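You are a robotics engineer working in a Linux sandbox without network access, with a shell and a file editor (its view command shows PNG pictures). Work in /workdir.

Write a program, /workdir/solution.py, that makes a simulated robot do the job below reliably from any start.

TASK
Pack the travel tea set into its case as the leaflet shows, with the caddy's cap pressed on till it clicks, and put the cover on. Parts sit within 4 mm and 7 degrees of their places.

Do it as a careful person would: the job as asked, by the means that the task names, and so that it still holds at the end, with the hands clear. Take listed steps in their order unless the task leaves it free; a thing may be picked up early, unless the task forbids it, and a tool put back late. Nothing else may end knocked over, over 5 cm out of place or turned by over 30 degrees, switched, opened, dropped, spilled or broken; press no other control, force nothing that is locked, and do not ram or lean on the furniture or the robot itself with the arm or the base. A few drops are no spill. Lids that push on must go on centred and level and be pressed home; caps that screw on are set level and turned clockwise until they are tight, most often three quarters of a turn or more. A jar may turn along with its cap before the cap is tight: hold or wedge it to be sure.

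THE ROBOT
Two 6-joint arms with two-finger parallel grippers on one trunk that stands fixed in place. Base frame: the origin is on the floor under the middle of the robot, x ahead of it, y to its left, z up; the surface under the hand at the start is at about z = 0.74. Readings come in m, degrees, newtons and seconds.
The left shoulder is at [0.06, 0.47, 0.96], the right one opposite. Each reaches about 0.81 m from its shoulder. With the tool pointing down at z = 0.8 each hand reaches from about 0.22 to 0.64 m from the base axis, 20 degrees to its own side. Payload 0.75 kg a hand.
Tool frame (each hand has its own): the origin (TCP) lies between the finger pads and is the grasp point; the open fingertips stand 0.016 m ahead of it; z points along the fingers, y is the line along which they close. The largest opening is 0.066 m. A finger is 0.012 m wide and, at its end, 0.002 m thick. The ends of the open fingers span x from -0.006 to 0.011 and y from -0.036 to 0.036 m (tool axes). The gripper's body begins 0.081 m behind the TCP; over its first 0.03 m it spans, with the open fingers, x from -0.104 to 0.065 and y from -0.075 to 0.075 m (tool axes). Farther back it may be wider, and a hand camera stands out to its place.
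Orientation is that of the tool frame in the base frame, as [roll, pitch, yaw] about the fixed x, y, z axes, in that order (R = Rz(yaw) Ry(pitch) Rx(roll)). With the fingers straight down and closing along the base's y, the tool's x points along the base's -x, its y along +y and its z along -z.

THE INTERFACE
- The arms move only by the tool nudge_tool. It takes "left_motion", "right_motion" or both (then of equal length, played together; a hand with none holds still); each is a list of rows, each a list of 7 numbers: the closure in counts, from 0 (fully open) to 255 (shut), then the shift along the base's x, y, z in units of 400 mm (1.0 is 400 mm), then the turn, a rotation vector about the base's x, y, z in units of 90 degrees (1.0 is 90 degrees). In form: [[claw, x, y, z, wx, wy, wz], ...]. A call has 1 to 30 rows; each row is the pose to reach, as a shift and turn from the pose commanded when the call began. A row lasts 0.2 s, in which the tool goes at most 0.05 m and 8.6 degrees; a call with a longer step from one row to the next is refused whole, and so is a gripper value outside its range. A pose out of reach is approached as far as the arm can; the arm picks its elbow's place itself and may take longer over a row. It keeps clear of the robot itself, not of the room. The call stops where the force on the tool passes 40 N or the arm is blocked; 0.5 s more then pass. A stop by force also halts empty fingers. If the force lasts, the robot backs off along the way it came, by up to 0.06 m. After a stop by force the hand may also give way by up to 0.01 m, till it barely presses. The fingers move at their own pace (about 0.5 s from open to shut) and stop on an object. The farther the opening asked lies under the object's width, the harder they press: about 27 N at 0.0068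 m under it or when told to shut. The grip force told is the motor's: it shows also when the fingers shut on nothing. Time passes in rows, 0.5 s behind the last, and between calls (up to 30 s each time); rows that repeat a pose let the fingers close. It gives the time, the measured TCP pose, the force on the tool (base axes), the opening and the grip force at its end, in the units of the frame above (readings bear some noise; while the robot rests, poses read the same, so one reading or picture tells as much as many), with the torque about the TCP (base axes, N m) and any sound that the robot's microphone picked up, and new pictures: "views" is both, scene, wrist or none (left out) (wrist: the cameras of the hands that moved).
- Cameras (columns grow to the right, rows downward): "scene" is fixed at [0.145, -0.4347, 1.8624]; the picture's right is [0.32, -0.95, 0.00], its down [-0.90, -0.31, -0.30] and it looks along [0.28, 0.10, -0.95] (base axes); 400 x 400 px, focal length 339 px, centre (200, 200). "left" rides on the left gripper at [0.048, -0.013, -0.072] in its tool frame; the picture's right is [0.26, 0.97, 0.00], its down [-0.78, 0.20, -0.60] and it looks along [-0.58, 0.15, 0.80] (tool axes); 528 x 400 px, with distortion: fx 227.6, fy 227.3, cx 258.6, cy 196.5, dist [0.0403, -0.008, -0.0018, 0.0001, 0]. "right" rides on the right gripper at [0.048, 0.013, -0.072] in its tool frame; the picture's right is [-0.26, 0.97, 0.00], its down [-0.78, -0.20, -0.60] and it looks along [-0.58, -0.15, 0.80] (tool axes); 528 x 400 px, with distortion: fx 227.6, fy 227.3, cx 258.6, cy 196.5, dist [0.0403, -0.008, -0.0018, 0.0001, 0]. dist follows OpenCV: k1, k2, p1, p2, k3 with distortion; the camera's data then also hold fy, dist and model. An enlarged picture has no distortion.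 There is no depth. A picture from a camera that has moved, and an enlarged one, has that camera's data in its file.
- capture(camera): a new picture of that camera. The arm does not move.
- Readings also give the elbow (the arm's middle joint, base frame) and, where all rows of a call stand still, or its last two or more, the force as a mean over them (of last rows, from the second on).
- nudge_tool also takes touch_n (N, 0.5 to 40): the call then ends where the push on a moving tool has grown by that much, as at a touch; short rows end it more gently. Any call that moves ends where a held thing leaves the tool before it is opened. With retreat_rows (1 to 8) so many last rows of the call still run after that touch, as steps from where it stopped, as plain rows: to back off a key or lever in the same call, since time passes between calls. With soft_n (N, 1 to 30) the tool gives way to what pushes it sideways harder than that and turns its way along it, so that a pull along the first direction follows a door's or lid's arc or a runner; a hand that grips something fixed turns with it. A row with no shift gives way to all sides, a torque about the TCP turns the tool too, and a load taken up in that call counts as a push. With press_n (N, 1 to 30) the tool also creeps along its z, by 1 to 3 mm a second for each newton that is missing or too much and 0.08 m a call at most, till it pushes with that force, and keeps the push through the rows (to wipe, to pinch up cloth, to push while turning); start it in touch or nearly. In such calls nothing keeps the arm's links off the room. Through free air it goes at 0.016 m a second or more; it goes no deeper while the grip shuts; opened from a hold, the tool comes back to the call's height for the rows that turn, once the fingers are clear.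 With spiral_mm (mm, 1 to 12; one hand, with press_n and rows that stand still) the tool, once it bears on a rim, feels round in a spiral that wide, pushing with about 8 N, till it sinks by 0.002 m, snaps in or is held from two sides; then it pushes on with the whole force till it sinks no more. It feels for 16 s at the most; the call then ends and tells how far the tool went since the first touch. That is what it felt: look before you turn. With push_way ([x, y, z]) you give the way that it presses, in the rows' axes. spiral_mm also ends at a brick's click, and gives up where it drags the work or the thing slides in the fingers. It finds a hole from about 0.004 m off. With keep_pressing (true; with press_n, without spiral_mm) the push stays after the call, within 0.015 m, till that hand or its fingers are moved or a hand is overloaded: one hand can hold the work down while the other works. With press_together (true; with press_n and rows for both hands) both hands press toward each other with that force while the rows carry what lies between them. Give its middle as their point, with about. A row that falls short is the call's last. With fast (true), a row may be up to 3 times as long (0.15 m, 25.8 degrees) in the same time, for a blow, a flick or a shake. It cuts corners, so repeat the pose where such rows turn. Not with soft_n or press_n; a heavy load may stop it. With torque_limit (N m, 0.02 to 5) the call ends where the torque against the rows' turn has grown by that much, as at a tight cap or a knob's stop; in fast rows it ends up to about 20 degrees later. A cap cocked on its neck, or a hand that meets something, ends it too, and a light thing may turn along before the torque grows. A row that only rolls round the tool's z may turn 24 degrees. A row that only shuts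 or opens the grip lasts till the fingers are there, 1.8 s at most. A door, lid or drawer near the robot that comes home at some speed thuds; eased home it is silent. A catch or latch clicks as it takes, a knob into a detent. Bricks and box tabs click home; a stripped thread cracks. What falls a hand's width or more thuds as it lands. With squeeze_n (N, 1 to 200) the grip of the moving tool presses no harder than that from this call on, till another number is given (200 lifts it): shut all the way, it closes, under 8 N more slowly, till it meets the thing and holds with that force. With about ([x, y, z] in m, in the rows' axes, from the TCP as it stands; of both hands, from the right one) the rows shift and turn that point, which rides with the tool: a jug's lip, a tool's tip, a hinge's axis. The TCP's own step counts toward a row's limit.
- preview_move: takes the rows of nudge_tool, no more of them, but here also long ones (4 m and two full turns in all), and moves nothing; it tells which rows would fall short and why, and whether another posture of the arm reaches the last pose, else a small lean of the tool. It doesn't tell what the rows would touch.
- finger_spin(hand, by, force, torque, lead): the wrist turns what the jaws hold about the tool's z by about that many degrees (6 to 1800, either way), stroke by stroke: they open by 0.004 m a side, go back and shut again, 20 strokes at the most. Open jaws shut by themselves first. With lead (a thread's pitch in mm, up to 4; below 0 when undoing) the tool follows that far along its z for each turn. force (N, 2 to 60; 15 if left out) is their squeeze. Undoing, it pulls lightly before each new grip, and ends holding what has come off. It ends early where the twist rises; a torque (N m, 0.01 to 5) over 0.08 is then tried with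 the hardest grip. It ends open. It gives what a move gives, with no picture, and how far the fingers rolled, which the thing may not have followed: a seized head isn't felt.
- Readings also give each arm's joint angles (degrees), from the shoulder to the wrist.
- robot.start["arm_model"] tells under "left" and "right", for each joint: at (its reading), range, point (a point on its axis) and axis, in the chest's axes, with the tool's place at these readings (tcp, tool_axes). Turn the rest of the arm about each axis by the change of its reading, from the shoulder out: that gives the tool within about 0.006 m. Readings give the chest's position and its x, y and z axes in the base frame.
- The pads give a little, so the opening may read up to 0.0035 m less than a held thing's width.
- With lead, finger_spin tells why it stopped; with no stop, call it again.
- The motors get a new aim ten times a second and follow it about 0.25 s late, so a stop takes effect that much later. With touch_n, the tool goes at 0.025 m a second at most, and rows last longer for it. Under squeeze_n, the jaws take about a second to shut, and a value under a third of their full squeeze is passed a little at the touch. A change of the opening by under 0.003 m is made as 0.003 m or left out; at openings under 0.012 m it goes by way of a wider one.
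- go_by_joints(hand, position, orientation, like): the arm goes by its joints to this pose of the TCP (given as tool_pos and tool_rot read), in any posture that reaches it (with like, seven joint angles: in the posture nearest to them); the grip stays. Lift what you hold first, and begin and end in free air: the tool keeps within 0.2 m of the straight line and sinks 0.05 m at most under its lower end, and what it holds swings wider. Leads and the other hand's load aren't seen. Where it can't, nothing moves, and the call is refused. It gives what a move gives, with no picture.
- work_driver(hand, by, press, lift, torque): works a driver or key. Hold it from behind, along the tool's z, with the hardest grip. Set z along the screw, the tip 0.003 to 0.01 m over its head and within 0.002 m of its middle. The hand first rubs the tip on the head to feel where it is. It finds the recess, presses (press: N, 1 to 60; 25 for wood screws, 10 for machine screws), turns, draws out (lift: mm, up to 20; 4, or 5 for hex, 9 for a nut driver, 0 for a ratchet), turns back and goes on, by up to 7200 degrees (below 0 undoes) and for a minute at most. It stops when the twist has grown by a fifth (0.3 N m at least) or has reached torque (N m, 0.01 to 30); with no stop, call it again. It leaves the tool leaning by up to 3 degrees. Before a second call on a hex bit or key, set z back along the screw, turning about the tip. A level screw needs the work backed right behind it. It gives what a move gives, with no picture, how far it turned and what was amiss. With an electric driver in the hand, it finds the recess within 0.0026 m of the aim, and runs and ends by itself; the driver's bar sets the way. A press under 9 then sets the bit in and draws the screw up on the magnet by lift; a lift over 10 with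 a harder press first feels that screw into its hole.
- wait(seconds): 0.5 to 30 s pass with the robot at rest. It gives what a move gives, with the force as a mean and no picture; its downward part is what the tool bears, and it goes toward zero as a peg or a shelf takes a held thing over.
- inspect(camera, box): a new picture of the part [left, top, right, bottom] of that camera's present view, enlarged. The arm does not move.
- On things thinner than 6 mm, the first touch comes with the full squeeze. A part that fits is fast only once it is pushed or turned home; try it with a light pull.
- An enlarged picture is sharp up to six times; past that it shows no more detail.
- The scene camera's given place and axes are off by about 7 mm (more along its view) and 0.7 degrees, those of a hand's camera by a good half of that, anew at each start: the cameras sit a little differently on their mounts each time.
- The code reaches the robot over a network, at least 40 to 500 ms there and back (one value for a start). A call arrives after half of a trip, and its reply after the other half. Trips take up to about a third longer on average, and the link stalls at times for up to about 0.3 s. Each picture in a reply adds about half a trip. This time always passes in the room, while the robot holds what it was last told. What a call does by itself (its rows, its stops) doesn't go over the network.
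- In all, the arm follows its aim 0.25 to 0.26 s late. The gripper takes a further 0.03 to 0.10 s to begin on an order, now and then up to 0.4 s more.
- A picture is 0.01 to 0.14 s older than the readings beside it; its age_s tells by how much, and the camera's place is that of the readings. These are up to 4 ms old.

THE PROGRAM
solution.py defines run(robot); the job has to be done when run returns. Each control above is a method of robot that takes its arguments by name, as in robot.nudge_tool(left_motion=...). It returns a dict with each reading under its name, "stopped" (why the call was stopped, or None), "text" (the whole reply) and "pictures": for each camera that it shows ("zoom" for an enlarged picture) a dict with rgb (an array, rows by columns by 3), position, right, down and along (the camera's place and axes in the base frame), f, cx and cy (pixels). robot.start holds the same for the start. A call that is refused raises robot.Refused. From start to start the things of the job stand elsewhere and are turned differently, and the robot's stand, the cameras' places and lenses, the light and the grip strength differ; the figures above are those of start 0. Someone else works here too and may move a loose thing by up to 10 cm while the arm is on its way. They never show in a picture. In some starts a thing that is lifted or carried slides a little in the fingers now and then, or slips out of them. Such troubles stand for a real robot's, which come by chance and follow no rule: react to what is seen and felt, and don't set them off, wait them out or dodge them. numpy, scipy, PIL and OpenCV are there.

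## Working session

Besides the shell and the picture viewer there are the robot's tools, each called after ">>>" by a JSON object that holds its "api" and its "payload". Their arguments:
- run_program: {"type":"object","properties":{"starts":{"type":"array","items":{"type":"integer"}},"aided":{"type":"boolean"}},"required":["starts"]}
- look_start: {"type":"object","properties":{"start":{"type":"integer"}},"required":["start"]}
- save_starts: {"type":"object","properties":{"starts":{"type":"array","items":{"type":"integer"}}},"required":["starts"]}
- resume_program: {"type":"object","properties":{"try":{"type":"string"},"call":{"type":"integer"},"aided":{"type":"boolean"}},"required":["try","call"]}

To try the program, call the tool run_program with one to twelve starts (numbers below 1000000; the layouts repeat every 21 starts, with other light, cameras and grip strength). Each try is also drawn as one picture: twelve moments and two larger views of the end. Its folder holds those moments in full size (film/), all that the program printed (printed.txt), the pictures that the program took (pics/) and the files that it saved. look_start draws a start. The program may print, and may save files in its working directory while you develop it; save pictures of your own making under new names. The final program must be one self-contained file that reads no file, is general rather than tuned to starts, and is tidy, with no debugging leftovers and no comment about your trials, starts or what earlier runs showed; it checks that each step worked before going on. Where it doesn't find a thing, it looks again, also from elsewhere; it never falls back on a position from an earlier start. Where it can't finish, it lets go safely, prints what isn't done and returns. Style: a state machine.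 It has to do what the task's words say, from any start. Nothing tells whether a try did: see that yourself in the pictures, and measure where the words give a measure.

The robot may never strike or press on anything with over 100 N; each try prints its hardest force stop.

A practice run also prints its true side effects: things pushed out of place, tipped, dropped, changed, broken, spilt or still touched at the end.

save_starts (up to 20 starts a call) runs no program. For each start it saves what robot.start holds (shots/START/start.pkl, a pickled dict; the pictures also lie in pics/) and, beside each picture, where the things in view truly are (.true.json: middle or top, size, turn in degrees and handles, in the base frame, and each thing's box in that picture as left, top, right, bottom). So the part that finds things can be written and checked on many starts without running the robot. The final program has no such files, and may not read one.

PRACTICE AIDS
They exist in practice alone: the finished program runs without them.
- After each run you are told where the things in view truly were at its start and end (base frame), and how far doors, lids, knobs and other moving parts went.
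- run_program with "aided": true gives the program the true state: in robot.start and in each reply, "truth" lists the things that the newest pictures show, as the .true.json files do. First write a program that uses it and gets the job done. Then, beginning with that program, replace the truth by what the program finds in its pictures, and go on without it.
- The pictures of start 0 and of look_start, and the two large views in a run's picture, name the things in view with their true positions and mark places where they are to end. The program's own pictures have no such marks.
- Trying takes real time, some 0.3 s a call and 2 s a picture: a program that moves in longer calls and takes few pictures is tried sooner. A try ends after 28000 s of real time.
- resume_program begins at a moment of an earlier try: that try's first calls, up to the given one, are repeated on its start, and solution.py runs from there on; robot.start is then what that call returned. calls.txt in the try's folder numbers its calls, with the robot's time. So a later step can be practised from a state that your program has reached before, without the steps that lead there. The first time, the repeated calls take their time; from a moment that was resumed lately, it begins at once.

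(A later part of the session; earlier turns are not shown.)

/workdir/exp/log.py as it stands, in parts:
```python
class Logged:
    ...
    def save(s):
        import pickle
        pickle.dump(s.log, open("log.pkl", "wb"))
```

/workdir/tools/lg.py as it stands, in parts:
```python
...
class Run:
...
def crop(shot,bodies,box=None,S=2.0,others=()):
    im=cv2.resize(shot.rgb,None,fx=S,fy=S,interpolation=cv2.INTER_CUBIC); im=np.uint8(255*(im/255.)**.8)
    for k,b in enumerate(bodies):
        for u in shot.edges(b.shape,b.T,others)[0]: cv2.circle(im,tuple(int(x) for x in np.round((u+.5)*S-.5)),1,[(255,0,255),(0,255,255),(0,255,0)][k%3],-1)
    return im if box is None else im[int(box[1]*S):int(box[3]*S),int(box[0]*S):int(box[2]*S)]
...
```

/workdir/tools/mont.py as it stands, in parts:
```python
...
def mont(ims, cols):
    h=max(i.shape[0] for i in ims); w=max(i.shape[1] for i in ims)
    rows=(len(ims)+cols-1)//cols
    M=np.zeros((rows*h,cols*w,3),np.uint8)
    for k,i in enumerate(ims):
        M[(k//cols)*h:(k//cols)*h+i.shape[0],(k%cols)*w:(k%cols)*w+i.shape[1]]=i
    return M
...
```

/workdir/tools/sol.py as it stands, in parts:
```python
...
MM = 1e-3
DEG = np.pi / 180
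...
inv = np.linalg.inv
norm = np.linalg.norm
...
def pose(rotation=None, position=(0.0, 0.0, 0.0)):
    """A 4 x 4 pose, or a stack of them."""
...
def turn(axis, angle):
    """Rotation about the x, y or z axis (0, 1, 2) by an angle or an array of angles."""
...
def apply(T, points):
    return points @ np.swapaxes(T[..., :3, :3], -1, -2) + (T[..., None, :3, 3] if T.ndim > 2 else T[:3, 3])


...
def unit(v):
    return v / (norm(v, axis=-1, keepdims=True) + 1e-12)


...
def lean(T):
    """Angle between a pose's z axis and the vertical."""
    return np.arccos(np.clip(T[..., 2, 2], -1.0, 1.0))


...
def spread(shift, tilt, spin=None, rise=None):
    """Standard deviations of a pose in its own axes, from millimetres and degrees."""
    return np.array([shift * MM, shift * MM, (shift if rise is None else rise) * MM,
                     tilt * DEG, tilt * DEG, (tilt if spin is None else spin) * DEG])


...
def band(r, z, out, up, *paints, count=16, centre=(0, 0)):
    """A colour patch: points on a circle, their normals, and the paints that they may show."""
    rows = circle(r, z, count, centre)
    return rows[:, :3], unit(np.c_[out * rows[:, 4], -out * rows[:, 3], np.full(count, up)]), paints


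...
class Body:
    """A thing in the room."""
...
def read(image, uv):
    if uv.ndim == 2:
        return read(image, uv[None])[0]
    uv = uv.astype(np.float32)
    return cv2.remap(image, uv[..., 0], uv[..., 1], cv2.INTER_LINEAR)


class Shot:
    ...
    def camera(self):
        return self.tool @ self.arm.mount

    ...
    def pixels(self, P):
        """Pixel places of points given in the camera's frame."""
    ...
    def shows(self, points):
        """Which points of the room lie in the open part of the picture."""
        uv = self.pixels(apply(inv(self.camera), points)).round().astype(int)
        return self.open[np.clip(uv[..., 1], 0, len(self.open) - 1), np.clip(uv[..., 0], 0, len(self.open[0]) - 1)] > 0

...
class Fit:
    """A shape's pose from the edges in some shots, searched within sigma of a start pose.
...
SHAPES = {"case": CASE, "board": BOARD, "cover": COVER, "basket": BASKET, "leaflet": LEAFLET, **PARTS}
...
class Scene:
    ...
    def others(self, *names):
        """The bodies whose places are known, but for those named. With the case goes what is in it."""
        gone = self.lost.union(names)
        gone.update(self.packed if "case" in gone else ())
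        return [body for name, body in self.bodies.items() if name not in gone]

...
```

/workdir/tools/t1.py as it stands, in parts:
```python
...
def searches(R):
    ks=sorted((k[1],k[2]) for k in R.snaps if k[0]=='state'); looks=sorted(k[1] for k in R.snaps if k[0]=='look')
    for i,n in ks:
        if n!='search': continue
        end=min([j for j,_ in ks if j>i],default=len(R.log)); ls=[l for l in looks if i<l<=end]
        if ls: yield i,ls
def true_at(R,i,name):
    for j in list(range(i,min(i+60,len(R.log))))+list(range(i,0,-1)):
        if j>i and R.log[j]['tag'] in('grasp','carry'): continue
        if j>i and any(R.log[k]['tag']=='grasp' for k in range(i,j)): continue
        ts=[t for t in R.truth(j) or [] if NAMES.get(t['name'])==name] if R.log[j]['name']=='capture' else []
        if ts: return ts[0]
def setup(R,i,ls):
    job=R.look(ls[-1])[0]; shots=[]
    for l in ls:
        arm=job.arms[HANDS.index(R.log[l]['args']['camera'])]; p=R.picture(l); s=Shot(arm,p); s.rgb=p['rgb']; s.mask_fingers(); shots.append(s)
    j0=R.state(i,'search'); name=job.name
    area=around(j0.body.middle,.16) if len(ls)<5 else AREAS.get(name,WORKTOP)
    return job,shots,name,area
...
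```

View /workdir/out/m1.png

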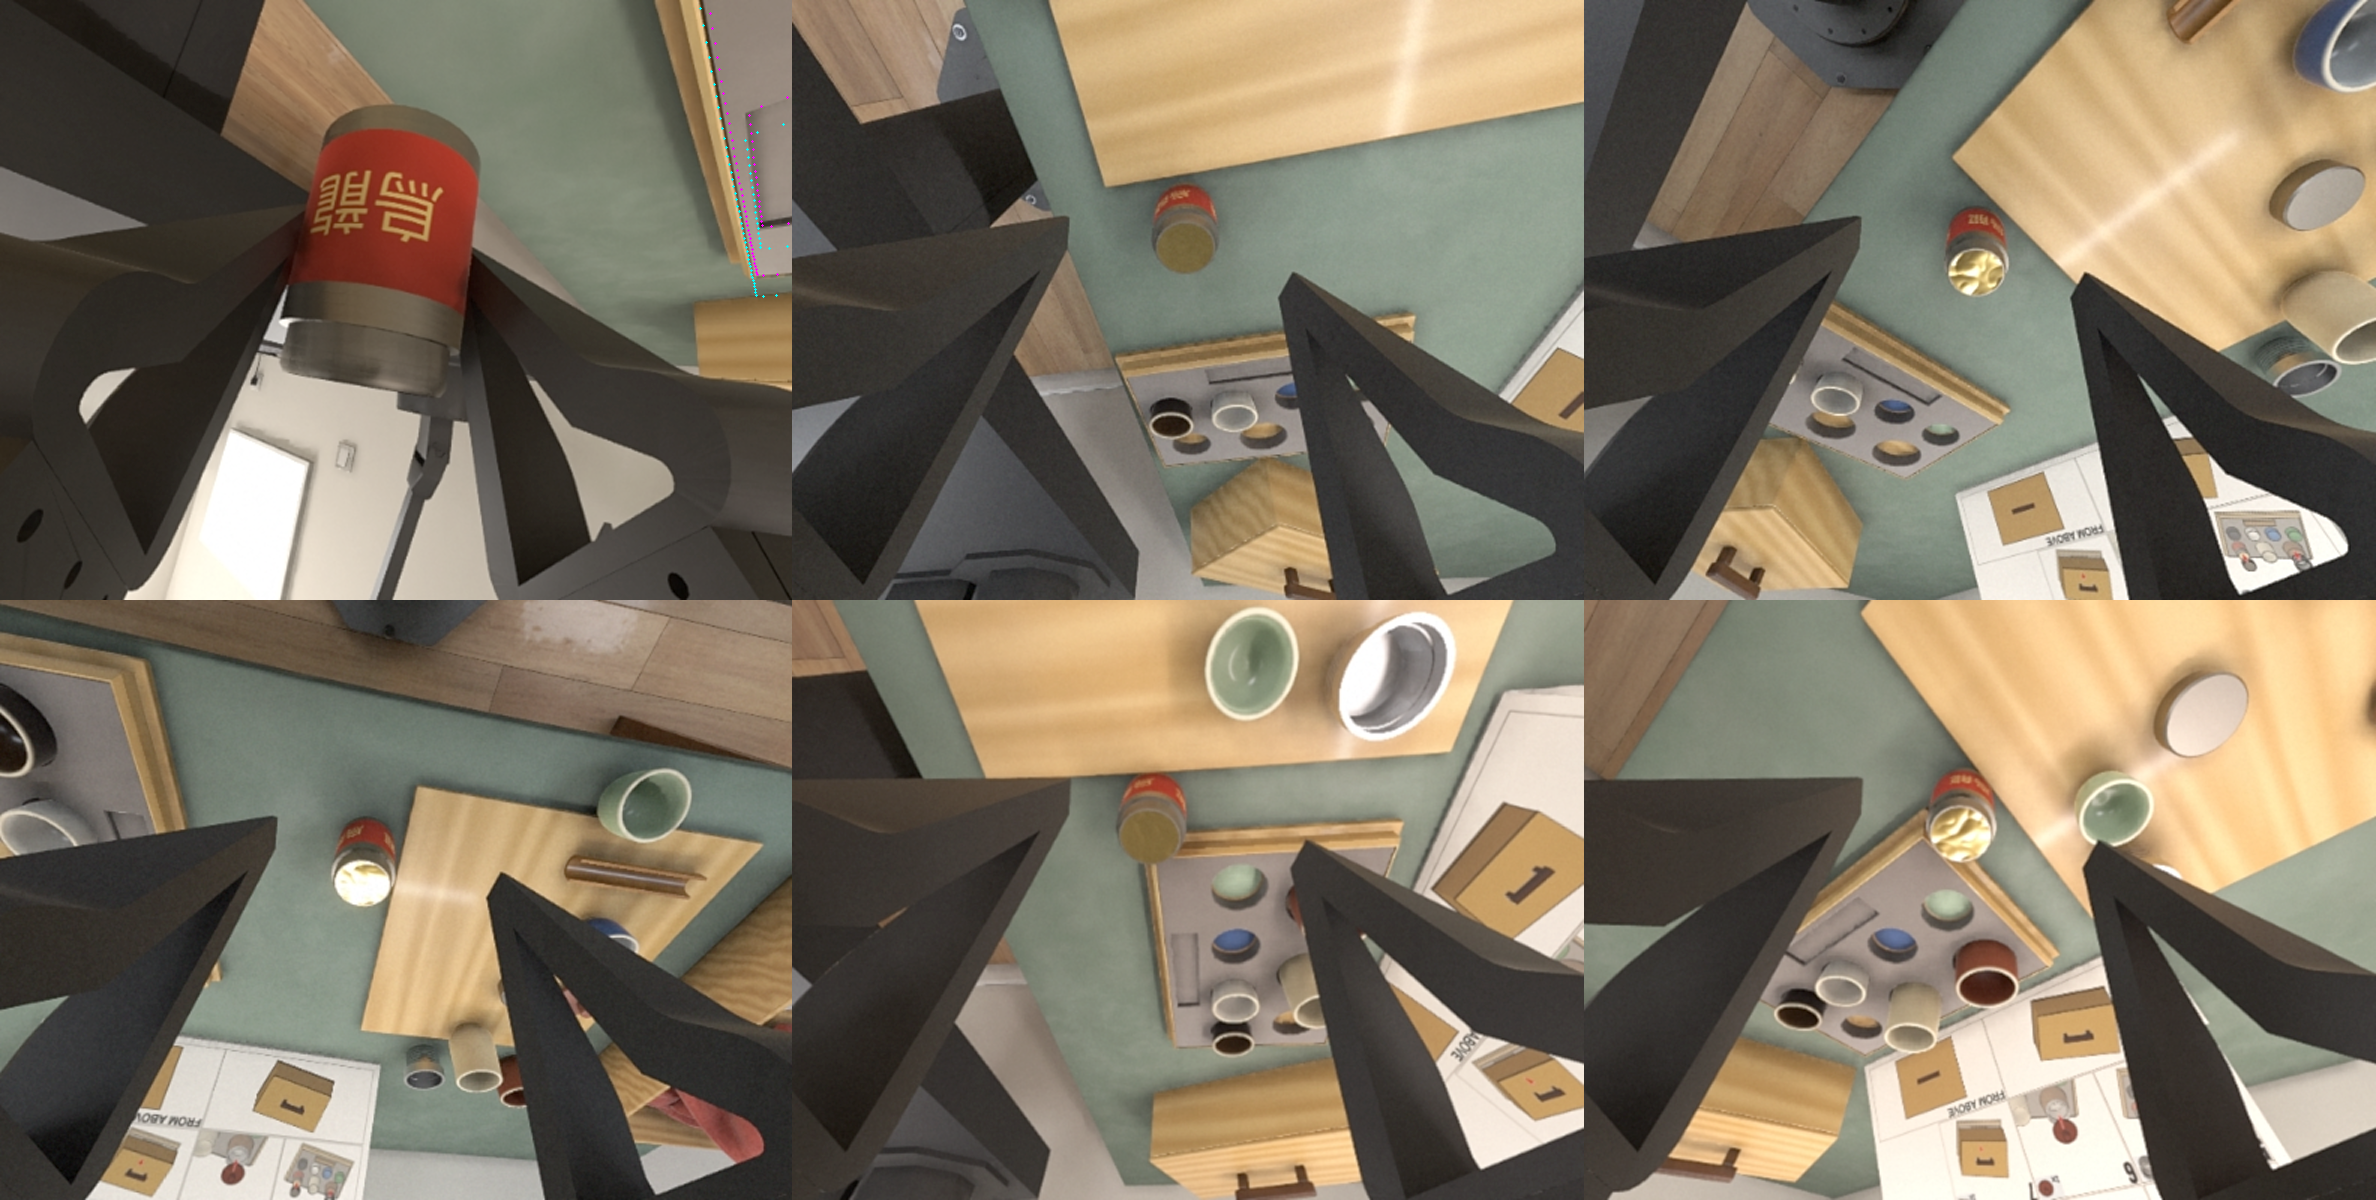

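```bash
cd /workdir/tools && cat > t3.py <<'E'
from t1 import *
def stats(shots,T,pts,nrm,label):
    for s in shots:
        P=apply(T,pts); N=nrm@T[:3,:3].T; e=s.camera[:3,3]; ok=((unit(e-P)*N).sum(1)>.25)&s.shows(P)
        if ok.sum()<4: continue
        c=read(s.colour,s.pixels(apply(inv(s.camera),P[ok]))); print('   ',label,'d%.2f'%norm(e-P.mean(0)),np.median(c,0),'sd',c.std(0),'range',c[:,0].min().round(2),c[:,0].max().round(2))
ims=[]
for run,at in (('027_start13',145),('027_start8',278),('027_start15',217),('027_start19',398),('027_start9',383),('027_start10',298),('027_start6',213),('027_start15',323)):
    R=Run(run); ls=dict(searches(R))[at]; job,shots,name,area=setup(R,at,ls); t=true_at(R,at,name); sh=SHAPES[name]; S=job.scene
    best=None
    for yaw in (range(0,360,15) if 10<t['tilt']<170 else [0]):
      for dx,dy in ((0,0),(4,0),(-4,0),(0,4),(0,-4)):
        Rm=turn(2,yaw*DEG)@turn(0,t['tilt']*DEG); T=pose(Rm,t['centre']-Rm@sh.middle+[dx*MM,dy*MM,0])
        f=Fit(shots,sh,T,spread(3,5),S.others(name))
        if best is None or f.merit>best.merit: best=f
    T=best.T; print(run,name,t['tilt'],'support %.2f count %d'%(best.support,best.count),(apply(T,sh.middle)-t['centre'])/MM,lean(T)/DEG)
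    if name=='caddy' and t['tilt']==0: stats(shots,T,*band(10,63,0,1,count=24)[:2],'foil')
    else:
        stats(shots,T,*band(12,0,0,-1,count=24)[:2],'bottom')
        if name=='infuser': stats(shots,T,*band(23,14,1,0,count=40)[:2],'mesh'); stats(shots,T,*band(26.9,31,1,0,count=40)[:2],'collar'); stats(shots,T,*band(14,37,0,1,count=24)[:2],'inside')
    if name!='caddy':
        for s in shots:
            u=s.pixels(apply(inv(s.camera)@T,sh.middle)); u=np.clip(u,45,[483,355]); ims.append(crop(s,[Body('',sh,T)],(u[0]-44,u[1]-44,u[0]+44,u[1]+44),3)[:260,:260])
save('../out/m1.png',mont(ims,7))
E
python t3.py
```

```text
027_start13 caddy 0 support 0.80 count 245 [ 1.09 -1.52  2.54] 0.6963458504916894
    foil d0.22 [ 0.69  0.12 -0.48] sd [0.02 0.01 0.01] range 0.65 0.73
    foil d0.23 [ 1.47  0.13 -0.47] sd [0.23 0.04 0.1 ] range 1.04 1.89
    foil d0.23 [ 1.85 -0.02 -0.  ] sd [0.05 0.03 0.11] range 1.65 1.85
027_start8 caddy 0 support 0.77 count 243 [-0.91  0.12  2.38] 0.5551402114453607
    foil d0.21 [ 0.71  0.13 -0.49] sd [0.02 0.   0.01] range 0.67 0.75
    foil d0.21 [ 1.54  0.06 -0.37] sd [0.19 0.07 0.12] range 1.05 1.77
    foil d0.22 [ 1.73 -0.08  0.04] sd [0.08 0.04 0.12] range 1.35 1.74
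027_start15 caddy 180 support 0.69 count 175 [ 1.05 -1.77  0.64] 178.8429130231537
    bottom d0.31 [ 1.19  0.01 -0.01] sd [0.04 0.   0.01] range 1.13 1.26
    bottom d0.20 [ 1.36 -0.    0.01] sd [0.05 0.   0.  ] range 1.3 1.45
027_start19 infuser 81 support 0.73 count 327 [ 2.14 -1.84  1.35] 80.21202105327122
    bottom d0.27 [ 0.69 -0.11 -0.07] sd [0.04 0.01 0.01] range 0.62 0.75
    mesh d0.25 [ 1.03 -0.01  0.02] sd [0.29 0.04 0.06] range 0.7 1.75
    mesh d0.26 [ 1.08 -0.04  0.05] sd [0.31 0.03 0.04] range 0.71 1.81
    mesh d0.27 [ 1.18 -0.03  0.05] sd [0.26 0.05 0.05] range 0.74 1.77
    collar d0.24 [ 1.14 -0.01  0.01] sd [0.31 0.03 0.05] range 0.69 1.77
    collar d0.26 [ 1.25 -0.04  0.06] sd [0.34 0.05 0.05] range 0.75 1.84
    collar d0.28 [ 1.49 -0.03  0.05] sd [0.22 0.06 0.09] range 1.16 1.82
    inside d0.24 [ 0.54 -0.02  0.04] sd [0.15 0.01 0.01] range 0.25 0.83
027_start9 infuser 180 support 0.76 count 207 [ 2.51 -0.29 -1.06] 177.70842483869947
    bottom d0.28 [1.5  0.   0.01] sd [0.1  0.01 0.  ] range 1.36 1.63
    bottom d0.30 [ 1.76 -0.04  0.05] sd [0.   0.   0.01] range 1.75 1.77
    bottom d0.29 [ 1.74 -0.03  0.04] sd [0.02 0.01 0.01] range 1.7 1.76
    mesh d0.29 [ 0.63 -0.05 -0.03] sd [0.08 0.03 0.02] range 0.5 0.84
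    mesh d0.31 [ 0.72 -0.07 -0.01] sd [0.07 0.05 0.04] range 0.68 0.94
    mesh d0.30 [ 0.74 -0.1   0.  ] sd [0.03 0.03 0.01] range 0.66 0.77
    collar d0.31 [ 0.49 -0.12 -0.05] sd [0.07 0.03 0.01] range 0.44 0.7
    collar d0.32 [ 0.58 -0.14 -0.04] sd [0.06 0.02 0.01] range 0.5 0.73
    collar d0.31 [ 0.58 -0.14 -0.01] sd [0.12 0.03 0.02] range 0.53 0.93
027_start10 infuser 180 support 0.78 count 169 [-5.35 10.99  2.34] 178.8299540207633
    bottom d0.31 [ 1.31 -0.03  0.01] sd [0.01 0.   0.  ] range 1.29 1.33
    mesh d0.32 [ 0.8  -0.13 -0.01] sd [0.04 0.01 0.01] range 0.75 0.88
    mesh d0.37 [ 0.66 -0.16  0.03] sd [0.08 0.01 0.01] range 0.6 0.93
    collar d0.33 [ 0.68 -0.16 -0.05] sd [0.03 0.01 0.01] range 0.6 0.72
    collar d0.38 [ 0.61 -0.15  0.01] sd [0.04 0.01 0.02] range 0.53 0.67
027_start6 pot 180 support 0.95 count 56 [-3.61  2.46 -1.42] 176.70126512925918
    bottom d0.34 [ 0.68  0.38 -0.24] sd [0.02 0.01 0.01] range 0.66 0.72
027_start15 pot 180 support 0.89 count 158 [ 1.09 -2.64 -1.26] 178.9140503819871
    bottom d0.29 [ 0.85  0.38 -0.25] sd [0.01 0.01 0.01] range 0.82 0.88
    bottom d0.32 [ 0.91  0.39 -0.27] sd [0.01 0.01 0.01] range 0.89 0.94
    bottom d0.31 [ 0.96  0.37 -0.24] sd [0.02 0.02 0.01] range 0.92 0.99
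```

View /workdir/out/m1.png

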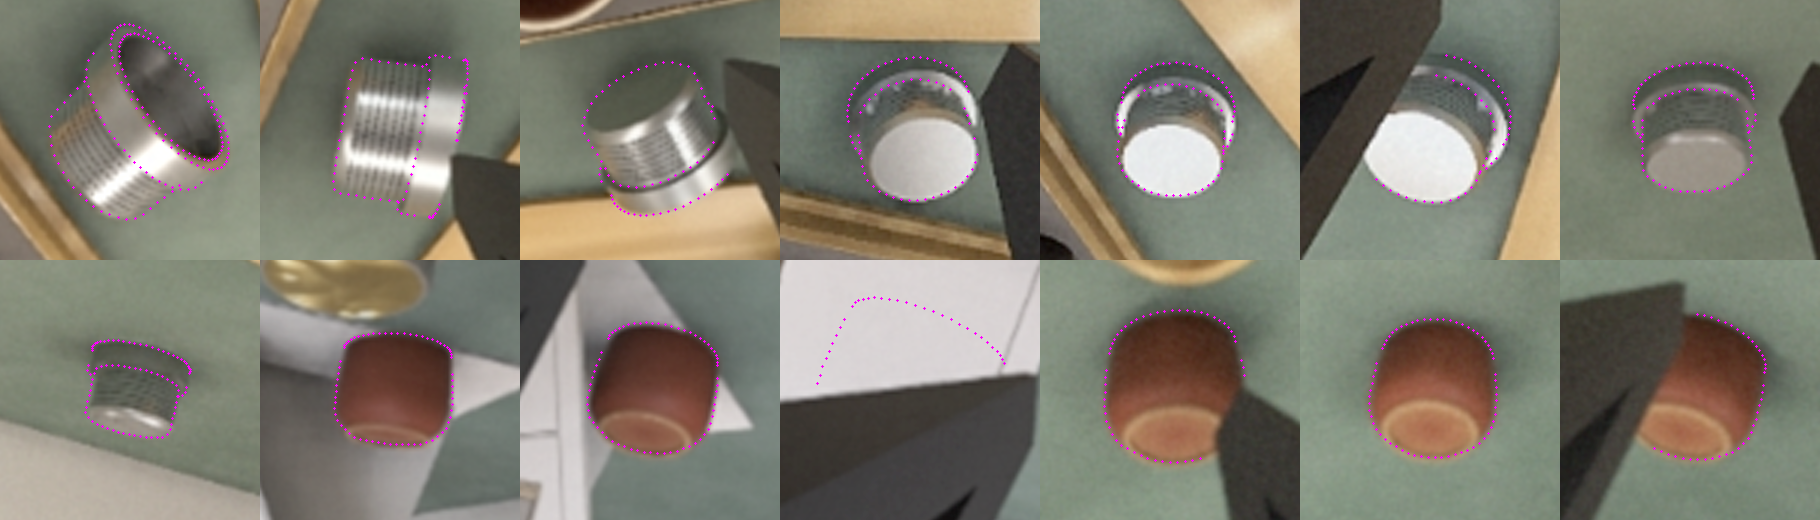

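```bash
cd /workdir && wc -l src/*.py && cat src/a_core.py src/b_shapes.py
```

```text
  156 src/a_core.py
  279 src/b_shapes.py
  254 src/c_view.py
   69 src/d_map.py
  153 src/e_arm.py
  337 src/f_find.py
  251 src/g_plan.py
  403 src/h_job.py
 1902 total
"""Pack the travel tea set into its case in the leaflet's order and put the cover on.

The hand cameras fit the edges of known shapes. The same fits calibrate both arms, so that
things can be set down to about a millimetre. A state machine (see Job) takes each part from
where it lies to its place, by way of a free spot on the table where one arm cannot do both.
"""
import collections
import copy
import dataclasses
import functools
import itertools

import cv2
import numpy as np
from scipy.linalg import block_diag
from scipy.spatial import ConvexHull
from scipy.spatial.transform import Rotation

MM = 1e-3
DEG = np.pi / 180
UP = np.array([0.0, 0.0, 1.0])
HANDS = ("left", "right")
inv = np.linalg.inv
norm = np.linalg.norm


# ---------------------------------------------------------------- poses

def pose(rotation=None, position=(0.0, 0.0, 0.0)):
    """A 4 x 4 pose, or a stack of them."""
    rotation = np.eye(3) if rotation is None else np.asarray(rotation)
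    position = np.asarray(position, float)
    T = np.zeros(np.broadcast_shapes(rotation.shape[:-2], position.shape[:-1]) + (4, 4))
    T[..., :3, :3], T[..., :3, 3], T[..., 3, 3] = rotation, position, 1.0
    return T


def turn(axis, angle):
    """Rotation about the x, y or z axis (0, 1, 2) by an angle or an array of angles."""
    c, s = np.cos(angle), np.sin(angle)
    i, j = (axis + 1) % 3, (axis + 2) % 3
    R = np.zeros(np.shape(angle) + (3, 3))
    R[..., axis, axis], R[..., i, i], R[..., j, j], R[..., j, i], R[..., i, j] = 1.0, c, c, s, -s
    return R


def exp6(x):
    return pose(Rotation.from_rotvec(x[..., 3:]).as_matrix(), x[..., :3])


def log6(T):
    return np.r_[T[:3, 3], Rotation.from_matrix(T[:3, :3]).as_rotvec()]


def apply(T, points):
    return points @ np.swapaxes(T[..., :3, :3], -1, -2) + (T[..., None, :3, 3] if T.ndim > 2 else T[:3, 3])


def shifted(T, by):
    T = T.copy()
    T[..., :3, 3] += by
    return T


def unit(v):
    return v / (norm(v, axis=-1, keepdims=True) + 1e-12)


def capped(v, length):
    return unit(v) * min(norm(v), length)


def heading(T):
    return np.arctan2(T[1, 0], T[0, 0])


def lean(T):
    """Angle between a pose's z axis and the vertical."""
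    return np.arccos(np.clip(T[..., 2, 2], -1.0, 1.0))


def levelled(T):
    """The pose after the smallest turn that sets its z axis upright."""
    axis = np.cross(T[:3, 2], UP)
    axis = unit(axis) if norm(axis) > 1e-9 else T[:3, 0]
    return pose(Rotation.from_rotvec(axis * lean(T)).as_matrix() @ T[:3, :3], T[:3, 3])


def pointing(azimuth, tilt=0.0, roll=0.0):
    """Tool rotation with the fingers leaning from straight down toward an azimuth."""
    return turn(2, azimuth) @ turn(1, np.pi - tilt) @ turn(2, roll)


def between(A, B, count):
    """Poses on the straight way from A to B, A left out."""
    share = np.arange(1, count + 1)[:, None] / count
    rotvec = Rotation.from_matrix(B[:3, :3] @ A[:3, :3].T).as_rotvec()
    return pose(Rotation.from_rotvec(share * rotvec).as_matrix() @ A[:3, :3],
                A[:3, 3] + share * (B[:3, 3] - A[:3, 3]))


def spread(shift, tilt, spin=None, rise=None):
    """Standard deviations of a pose in its own axes, from millimetres and degrees."""
    return np.array([shift * MM, shift * MM, (shift if rise is None else rise) * MM,
                     tilt * DEG, tilt * DEG, (tilt if spin is None else spin) * DEG])


def twists(axes, points, T):
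    """How a pose moves, in its own axes, when turned about each of some axes."""
    return np.c_[np.cross(axes, T[:3, 3] - points) @ T[:3, :3], axes @ T[:3, :3]].T


def frame_twists(frame, T):
    """How a pose moves, in its own axes, when shifted along and turned about a frame's axes."""
    slides = np.r_[T[:3, :3].T @ frame[:3, :3], np.zeros((3, 3))]
    return np.c_[slides, twists(frame[:3, :3].T, frame[:3, 3], T)]


# ---------------------------------------------------------------- arm kinematics

UPPER_ARM, FOREARM, HAND_LENGTH, ELBOW_SET = 0.30594, 0.3, 0.1997, np.arctan2(0.06, 0.3)
REACH = 0.6
JOINT_LOW = np.array([-110, -70, 27.3, -110, 14, -168]) * DEG
JOINT_SLACK = np.array([5, 5, 6.5, 10, 6, 6]) * DEG
JOINT_HIGH = np.array([110, 71.2, 160, 110, 120, 168]) * DEG


def chain(base, q):
    """Tool pose, joint axes and points on them for waist, shoulder, elbow and three wrist angles."""
    q = np.moveaxis(np.asarray(q), -1, 0)
    shoulder, waist = base[:3, 3], base[:3, :3] @ turn(2, q[0])
    elbow = shoulder + UPPER_ARM * (waist @ turn(1, q[1] + ELBOW_SET))[..., 2]
    forearm = waist @ turn(1, q[1] + q[2])
    wrist = elbow + FOREARM * forearm[..., 2]
    rolled = forearm @ turn(2, q[3])
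    R = rolled @ turn(1, q[4]) @ turn(2, q[5])
    axes = [waist[..., 2], waist[..., 1], waist[..., 1], forearm[..., 2], rolled[..., 1], R[..., 2]]
    points = [shoulder + 0 * elbow, shoulder + 0 * elbow, elbow, wrist, wrist, wrist]
    return pose(R, wrist + HAND_LENGTH * R[..., 2]), np.stack(axes, -2), np.stack(points, -2)


def joints(base, T):
    """Elbow-up joint angles for tool poses; a pose out of reach gives a straight elbow."""
    T = inv(base) @ T
    R = T[..., :3, :3]
    d = T[..., :3, 3] - HAND_LENGTH * R[..., 2]
    far = norm(d, axis=-1)
    waist = np.arctan2(d[..., 1], d[..., 0])
    bend = np.arccos(np.clip((far ** 2 - UPPER_ARM ** 2 - FOREARM ** 2) / (2 * UPPER_ARM * FOREARM), -1, 1))
    upper = (np.arctan2(norm(d[..., :2], axis=-1), d[..., 2])
             - np.arctan2(FOREARM * np.sin(bend), UPPER_ARM + FOREARM * np.cos(bend)))
    M = np.swapaxes(turn(2, waist) @ turn(1, upper + bend), -1, -2) @ R
    return np.stack([waist, upper - ELBOW_SET, bend + ELBOW_SET, np.arctan2(M[..., 1, 2], M[..., 0, 2]),
                     np.arccos(np.clip(M[..., 2, 2], -1, 1)), np.arctan2(M[..., 2, 1], -M[..., 2, 0])], -1)


# ---------------------------------------------------------------- shapes (given in millimetres)

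class Convex:
    """A convex solid: the hull of 3-D corners, or an (r, z) profile turned about the z axis."""

    def __init__(self, corners):
        corners = np.array(corners, float) * MM
        self.round = corners.shape[1] == 2
        if self.round:
            a = np.arange(64) * np.pi / 32
            r, z = corners[:, :1], corners[:, 1:]
            self.points = np.stack([r * np.cos(a), r * np.sin(a), z + 0 * a], -1).reshape(-1, 3)
            corners = np.r_[corners, corners * [-1, 1]]
        else:
            self.points = corners
        planes = np.unique(ConvexHull(corners).equations.round(7), axis=0)
        self.planes = planes[planes[:, 0] >= 0] if self.round else planes

    def gap(self, P):
        """Distance of points from the surface, negative inside."""
        if self.round:
            P = np.stack([np.hypot(P[..., 0], P[..., 1]), P[..., 2]], -1)
        return (P @ self.planes[:, :-1].T + self.planes[:, -1]).max(-1)

    def outline(self, eye, count):
        """Points and tangents of the silhouette as seen from an eye."""
        rays = self.points - eye
        along = unit(rays.mean(0))
        across = unit(np.cross(along, [0.31, 0.57, 0.76]))
        flat = rays @ np.stack([across, np.cross(along, across)], 1) / np.maximum(rays @ along, MM)[:, None]
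        ring = cv2.convexHull((flat * 1000).astype(np.float32), returnPoints=False)[:, 0]
        ring = np.r_[ring, ring[0]]
        length = np.r_[0, np.cumsum(norm(np.diff(flat[ring], axis=0), axis=1))]
        at = (np.arange(count) + 0.5) / count * length[-1]
        i = np.searchsorted(length, at) - 1
        a, b = self.points[ring[i]], self.points[ring[i + 1]]
        return a + ((at - length[i]) / (length[i + 1] - length[i]))[:, None] * (b - a), unit(b - a)


def box(x, y, z):
    return Convex(list(itertools.product(x, y, z)))


def circle(r, z, count=40, centre=(0, 0), ridge=0.0):
    """Edge samples: point, tangent, and the half width of a bright band
    (0 for a plain edge, below 0 for one that is brighter on its right)."""
    a = (np.arange(count) + 0.5) * 2 * np.pi / count
    c, s, o = np.cos(a), np.sin(a), np.zeros(count)
    return np.stack([(centre[0] + r * c) * MM, (centre[1] + r * s) * MM, o + z * MM, -s, c, o, o + ridge * MM], 1)


def lip(edges, eye):
    """Edges with each bright band, taken as a round lip, given by its silhouettes from an eye."""
    bands = np.concatenate([edges[edges[:, 6] > 0] * [1, 1, 1, way, way, way, 1] for way in (-1, 1)])
    across = unit(np.cross(bands[:, 3:6], bands[:, :3] - eye))
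    shown = across[:, 2] > np.where((across * bands[:, :3])[:, :2].sum(1) > 0, -0.2, 0.15)
    bands = np.c_[bands[:, :3] + bands[:, 6:] * across, bands[:, 3:6], -bands[:, 6]]
    return np.r_[edges[edges[:, 6] <= 0], bands[shown]]


def signed(edges, way):
    """The edges of an outline that is brighter outside (way 1) or inside (way -1), seen from above."""
    return edges * [1, 1, 1, way, way, way, 0] - [0, 0, 0, 0, 0, 0, MM]


def line(a, b, step=6.0):
    a, b = np.array(a, float), np.array(b, float)
    count = max(2, int(norm(b - a) / step))
    share = (np.arange(count)[:, None] + 0.5) / count
    return np.c_[(a + share * (b - a)) * MM, np.tile(np.r_[unit(b - a), 0.0], (count, 1))]


def rectangle(x, y, z, step=6.0, centre=(0, 0), corner=0.0):
    """The sides of a rectangle, but for some length at each corner."""
    ends = np.array([(centre[0] + i * x, centre[1] + j * y, z) for i, j in ((-1, -1), (1, -1), (1, 1), (-1, 1))])
    return np.concatenate([line(a + corner * unit(b - a), b - corner * unit(b - a), step)
                           for a, b in zip(np.roll(ends, 1, 0), ends)])


def band(r, z, out, up, *paints, count=16, centre=(0, 0)):
    """A colour patch: points on a circle, their normals, and the paints that they may show."""
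    rows = circle(r, z, count, centre)
    return rows[:, :3], unit(np.c_[out * rows[:, 4], -out * rows[:, 3], np.full(count, up)]), paints


def spots(points, *paints, normal=UP):
    """A colour patch of single points."""
    points = np.array(list(points), float) * MM
    return points, np.tile(normal, (len(points), 1)), paints


def frame(x, y, z, *paints, step=40.0, out=0.0):
    """A colour patch along a rectangle."""
    rows = rectangle(x, y, z, step)
    return rows[:, :3], unit(np.c_[out * rows[:, 4], -out * rows[:, 3], np.ones(len(rows))]), paints


class Shape:
    """Convex pieces, the edges drawn on them, the silhouettes that are edges too (piece, samples,
    lowest and highest z), and the colour patches. Seen from close by, or fallen over, a thing may
    show finer edges. A hollow thing hides its own edges only behind its walls."""

    def __init__(self, pieces, edges=(), outlines=(), patches=(), fine=None, walls=None):
        self.pieces, self.patches, self.round, self.contents = pieces, patches, pieces[0].round, []
        self.walls = Shape(walls) if walls else self
        self.points = np.concatenate([piece.points for piece in pieces])
        self.outlines = [(pieces[i], *rest) for i, *rest in outlines]
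        self.edges = np.concatenate(edges) if edges else np.zeros((0, 7))
        self.fine = np.concatenate(fine) if fine else self.edges
        low, high = self.points.min(0), self.points.max(0)
        self.middle, self.height = (low + high) / 2, high[2]
        self.corners = np.array([self.middle] + list(itertools.product(*zip(low, high))))
        self.size = norm(self.points - self.middle, axis=1).max()
        self.radius = norm(self.points[:, :2], axis=1).max()

    def gap(self, P):
        return np.min([piece.gap(P) for piece in self.pieces], axis=0)


# A colour is log green, log red less that, and log blue less that, all against the fingers' grey.
TINTS = np.float32([[0, 1, 0], [1, -1, -1], [0, 0, 1]])
PAINTS = {name: np.float32(values) for name, values in {
    "table": (1.0, -0.12, -0.07, 0.22, 0.025, 0.025), "wood": (1.35, 0.165, -0.32, 0.17, 0.035, 0.065),
    "foam": (1.1, 0.03, -0.01, 0.15, 0.02, 0.02), "paper": (1.58, 0.0, 0.0, 0.14, 0.025, 0.025),
    "wicker": (1.05, 0.2, -0.33, 0.22, 0.045, 0.07), "cloth": (0.7, 0.25, -0.1, 0.36, 0.27, 0.2),
    "handle": (0.6, 0.2, -0.1, 0.29, 0.06, 0.055), "rim": (1.46, 0.02, -0.085, 0.15, 0.035, 0.035),
    "green": (1.04, -0.06, -0.24, 0.12, 0.04, 0.04), "green inside": (0.92, -0.15, -0.15, 0.16, 0.025, 0.025),
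    "blue": (0.42, -0.06, 0.21, 0.17, 0.08, 0.08), "blue inside": (0.9, -0.05, 0.025, 0.15, 0.015, 0.02),
    "white": (1.08, 0.04, -0.09, 0.14, 0.055, 0.05), "white inside": (0.95, 0.0, -0.018, 0.16, 0.015, 0.02),
    "black": (0.0, 0.19, -0.3, 0.22, 0.04, 0.06), "black inside": (-0.35, 0.2, -0.18, 0.25, 0.075, 0.09),
    "clay": (0.2, 0.56, -0.29, 0.12, 0.04, 0.04), "clay inside": (-0.4, 0.51, -0.17, 0.22, 0.1, 0.075),
    "cream": (1.19, 0.085, -0.21, 0.12, 0.025, 0.03), "cream inside": (0.68, 0.05, -0.175, 0.24, 0.022, 0.045),
    "foil": (1.25, 0.1, -0.4, 0.29, 0.055, 0.13), "label": (0.1, 0.85, -0.28, 0.2, 0.13, 0.075),
    "tin": (1.45, 0.0, -0.025, 0.24, 0.03, 0.032), "tin side": (0.58, 0.16, -0.3, 0.15, 0.1, 0.1),
    "steel": (1.5, -0.025, 0.025, 0.32, 0.03, 0.035), "steel inside": (0.92, -0.03, 0.055, 0.25, 0.016, 0.02),
    "mesh": (0.72, 0.08, -0.2, 0.16, 0.1, 0.09), "lid": (0.87, 0.335, -0.09, 0.12, 0.04, 0.04),
    "scoop": (0.56, 0.28, -0.33, 0.18, 0.05, 0.11),
}.items()}
PAINTS.update({name + " lit": (values + np.float32([0.25, 0, 0, 0.15, 0.01, 0.01])) for name, values in PAINTS.items()})
GROUND = ("table", "wood", "foam")


def vessel(profile, rim, thick, inside, outside):
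    """An open pot with a round lip, which is centred level with its profile's last point."""
    top, wide = profile[-1][1], max(r for r, _ in profile)
    return Shape([Convex(profile)], [circle(rim + 0.2, top + 0.4, 56, ridge=1.6)], [(0, 64, 3.0, top - 3.0)],
                 [band(0.6 * rim, top, 0, 1, inside, count=8), band(rim, top + 0.4, 0, 1, "rim"),
                  band(wide - 1, np.tile([0.35, 0.55, 0.75], 10) * top, 1, -0.2, outside, count=30),
                  band(wide + 8, 0, 1, 0.3, *GROUND)], fine=[circle(rim, top, 56, ridge=thick)])


def cup(inside, outside):
    return vessel([(14, 0), (18.45, 4.5), (20.75, 9), (22, 15), (23.6, 33)], 21.85, 1.05, inside, outside)


def trough(section, *sides):
    return Convex([(x, side * y, z) for x in (-53, 53) for side in sides for y, z in section])


PARTS = {
    "scoop": Shape(
        [trough([(0, 0), (4, 0.6), (8, 2.7), (10.4, 7), (10.9, 11), (10.9, 14.3)], -1, 1)],
        [line((-52, y, 14.3), (52, y, 14.3), 4) for y in (-10.9, -8.05, 8.05, 10.9)]
        + [line((x, side * a[0], a[1]), (x, side * b[0], b[1]), 1.2) for x in (-53, 53) for side in (-1, 1)
           for a, b in (((0, 2.7), (3.3, 3.1)), ((3.3, 3.1), (6.5, 5.5)), ((6.5, 5.5), (8.05, 11)), ((8.05, 14.3), (10.9, 14.3)))],
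        [(0, 90, -1, 13.8)],
        [spots(itertools.product(range(-30, 31, 12), (-5, 5), [8]), "scoop"),
         spots(itertools.product((-47, 47), (-5, 0, 5), [6]), "scoop"), frame(62, 21, 4, *GROUND, step=14, out=0.5)],
        walls=[trough(part, side) for side in (-1, 1) for part in (
            [(0, 0), (4, 0.6), (8, 2.7), (6.5, 5.5), (0, 2.7)], [(8, 2.7), (10.9, 9), (10.9, 14.3), (8.05, 14.3), (6.5, 5.5)])]),
    "green cup": cup("green inside", "green"),
    "blue cup": cup("blue inside", "blue"),
    "white cup": cup("white inside", "white"),
    "black cup": cup("black inside", "black"),
    "pot": vessel([(21, 0), (27.7, 6), (29.55, 11), (30, 17), (29.75, 30), (28.45, 44.9)], 26.95, 1.05, "clay inside", "clay"),
    "pitcher": vessel([(19, 0), (24.6, 6), (26.45, 11), (27.05, 17), (26.35, 35), (24.95, 59.1)], 23.8, 1.2, "cream inside", "cream"),
    "caddy": Shape(
        [Convex([(21.55, 0), (22.55, 1), (22.55, 50), (21.55, 51)]), Convex([(20.1, 51), (20.1, 61.5), (18.8, 62.4)])],
        [circle(18.8, 62.4), circle(22.55, 43.5), circle(22.55, 7.5)], [(0, 56, -1, 49), (1, 40, 54, 62)],
        [band(12, 63, 0, 1, "foil"), band(22.5, 36, 1, 0, "label"), band(22.5, 14, 1, 0, "label"),
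         band(31, 0, 1, 0.3, *GROUND)]),
    "cap": Shape(
        [Convex([(22.7, -0.3), (22.7, 14.35), (21.25, 16)])], [circle(21.25, 16, 56)], [(0, 56, -1, 13.8)],
        [band(18, 16, 0, 1, "tin"), band(8, 16, 0, 1, "tin", count=6), band(23, 7, 1, 0, "tin side"),
         band(31, 0, 1, 0.6, *GROUND)], fine=[circle(21.25, 16, 56), circle(22.7, 14.35, 56)]),
    "infuser": Shape(
        [Convex([(26.9, 25.3), (26.9, 36.6)]), Convex([(21, 0), (23.1, 2), (23.1, 25.3)])],
        [circle(26.9, 36.6, 56), circle(23.5, 36.6, 56)], [(0, 56, 24, 35.5), (1, 48, -1, 24)],
        [band(14, 37, 0, 1, "steel inside", count=8), band(25, 37, 0, 1, "steel"), band(23, 14, 1, -0.4, "mesh"),
         band(34, 0, 1, 0.3, *GROUND)]),
    "lid": Shape(
        [Convex([(27.3, 7), (27.1, 9.2), (18, 12), (7, 14)]), Convex([(7.9, 13), (6.9, 25), (6.7, 26.8)]),
         Convex([(21, 0), (21, 7)])],
        [circle(27.1, 9.2, 60)], [(0, 72, 0, 30)],
        [band(23, 10, 0, 1, "lid"), band(12, 13, 0, 1, "lid", count=8), band(36, 2, 1, 0.8, *GROUND)],
        fine=[circle(27.1, 9.2, 60), circle(6.7, 26.8, 20)]),
}

FOAM, FLOOR = 25.0, 10.0
POCKETS = {"green cup": (-102, -23.8, 23.3), "blue cup": (-34, -23.8, 23.3), "white cup": (34, -23.8, 23.3),
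           "black cup": (102, -23.8, 23.3), "pot": (-88, 47, 31.45), "pitcher": (5, 47, 28.5), "caddy": (92, 47, 23.95)}
SLOT = (0, -71.5)
CASE = Shape(
    [box((-138.5, 138.5), (-93.5, 93.5), (0, FOAM)), box((-146, 146), (-101, 101), (0, FLOOR))],
    [circle(r, FOAM, 32, (x, y)) for x, y, r in POCKETS.values()]
    + [rectangle(54.55, 12.85, FOAM, centre=SLOT), signed(rectangle(134.9, 89.8, FOAM + 1.1), 1)], [],
    [spots(itertools.product(range(-120, 121, 60), (-70, 8), [FOAM]), "foam"), frame(124, 82, FOAM, "foam"),
     spots([(x + i, y + j, FLOOR + 1) for x, y, _ in list(POCKETS.values())[4:] for i, j in ((-7, 0), (7, 0), (0, 7), (0, -7))], "wood"),
     frame(166, 121, 0, "table", "wood", out=0.5)])
COVER = Shape(
    [box((-144.1, 144.1), (-99.2, 99.2), (0, 86.8)), box((-54.2, 54.2), (-7.7, 7.7), (107, 118)),
     box((-46, 46), (-5, 5), (86.8, 107))],
    [rectangle(144.1, 99.2, 86.8, 8)], [(0, 150, -1, 86), (1, 60, 100, 130)],
    [frame(130, 85, 87, "wood", step=70), spots([(x, 0, 116) for x in range(-36, 37, 12)], "handle"),
     frame(165, 120, 0, "table", out=3.0), frame(80, 50, 87, "wood")])
BOARD = Shape(
    [box((-140, 140), (-160, 160), (0, 8))], [signed(rectangle(140, 160, 8), -1)], [],
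    [frame(128, 148, 8, "wood"), frame(154, 174, 0, "table", out=0.3)])
BASKET = Shape(
    [Convex([(i * x, j * y, z) for i in (-1, 1) for j in (-1, 1) for x, y, z in ((200, 135, 0), (205, 140, 77))]),
     Convex([(i * x, j * y, z) for i in (-1, 1) for j in (-1, 1) for x, y, z in ((195, 130, 77), (170, 60, 138))])],
    [signed(rectangle(205, 140, 75, 8, corner=20), -1)], [],
    [frame(199, 134, 72, "wicker"), frame(175, 110, 40, "wicker", "cloth"), frame(222, 157, 0, "table", out=2.0)],
    walls=[box((-150, 150), (-60, 60), (0, 100))])
LEAFLET = Shape(
    [Convex([(x, y, z) for y in (-210, 210) for x, z in ((-96.5, 0), (96.5, 0), (0, 265))])], [], [],
    [spots([(-96.5 + 0.364 * z, y, z) for y in range(-195, 196, 30) for z in (8, 50)], "paper", normal=(-0.94, 0, 0.34)),
     spots([(-96.5 + 0.364 * z, y, z) for y in (-200, 200) for z in range(20, 200, 30)], "paper", normal=(-0.94, 0, 0.34)),
     spots([(-108, y, 0) for y in range(-200, 201, 25)] + [(x, y, 0) for x in (-90, -70) for y in (-230, 230)], "table")])

# Where each thing belongs: on what, at which place in that, and how far it has to go in.
SEATS = {"scoop": ("case", (*SLOT, 20.5), 5.5),
         **{name: ("case", (x, y, FLOOR), 16) for name, (x, y, _) in POCKETS.items()},
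         "cap": ("caddy", (0, 0, 52.5), 10), "infuser": ("pot", (0, 0, 19.5), 26.5), "lid": ("infuser", (0, 0, 30), 7),
         "cover": ("case", (0, 0, FLOOR), 17)}
NESTED = ("infuser", "lid")

PAD_X, TIP = 2.4, 17.0
FLANGE = ((11.5, -29.5), (16, -37), (17, -47), (17, -70))


def fingers(width):
    """Both fingers of a gripper that is open by a width (m), in the tool frame."""
    def corner(x, y, z):
        return PAD_X + x, side * (width / MM / 2 + y), z

    pieces, edges = [], []
    for side in (-1, 1):
        pieces.append(Convex([corner(s * x, y, z) for s in (-1, 1) for x, y, z in (
            (5.1, 0, TIP), (5.1, 2.5, TIP), (13.5, 17.5, -21), (27, 6, -47), (19, 25, -47), (22, 8, -75), (20, 27, -75))]))
        pieces.append(Convex([corner(s * x, y, z) for s in (-1, 1) for y in (18, 37.5) for x, z in FLANGE]))
        edges += [line(corner(4, 0, TIP), corner(-4, 0, TIP), 1.0), line(corner(5.1, 2.5, TIP), corner(13.45, 17.5, -21), 2.5),
                  line(corner(-5.1, 0, TIP), corner(-24.85, 5.5, -41), 3.5)]
    return Shape(pieces, edges)


class Body:
    """A thing in the room."""

    def __init__(self, name, shape, T):
        self.name, self.shape, self.T = name, shape, T

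    @property
    def middle(self):
        return apply(self.T, self.shape.middle)

    def gap(self, P):
        return self.shape.gap(apply(inv(self.T), P))


def filled(places):
    """The case with parts at places in it: their edges count as its own, their colours stand for its pockets'."""
    shape = copy.copy(CASE)
    shape.contents = [Body(name, PARTS[name], T) for name, T in places.items() if name in PARTS]
    tops = [(apply(body.T, points), normals, paints) for body in shape.contents[:5] for points, normals, paints in body.shape.patches[:1]]
    shape.patches = CASE.patches[:2] + tops + CASE.patches[3:]
    return shape
```

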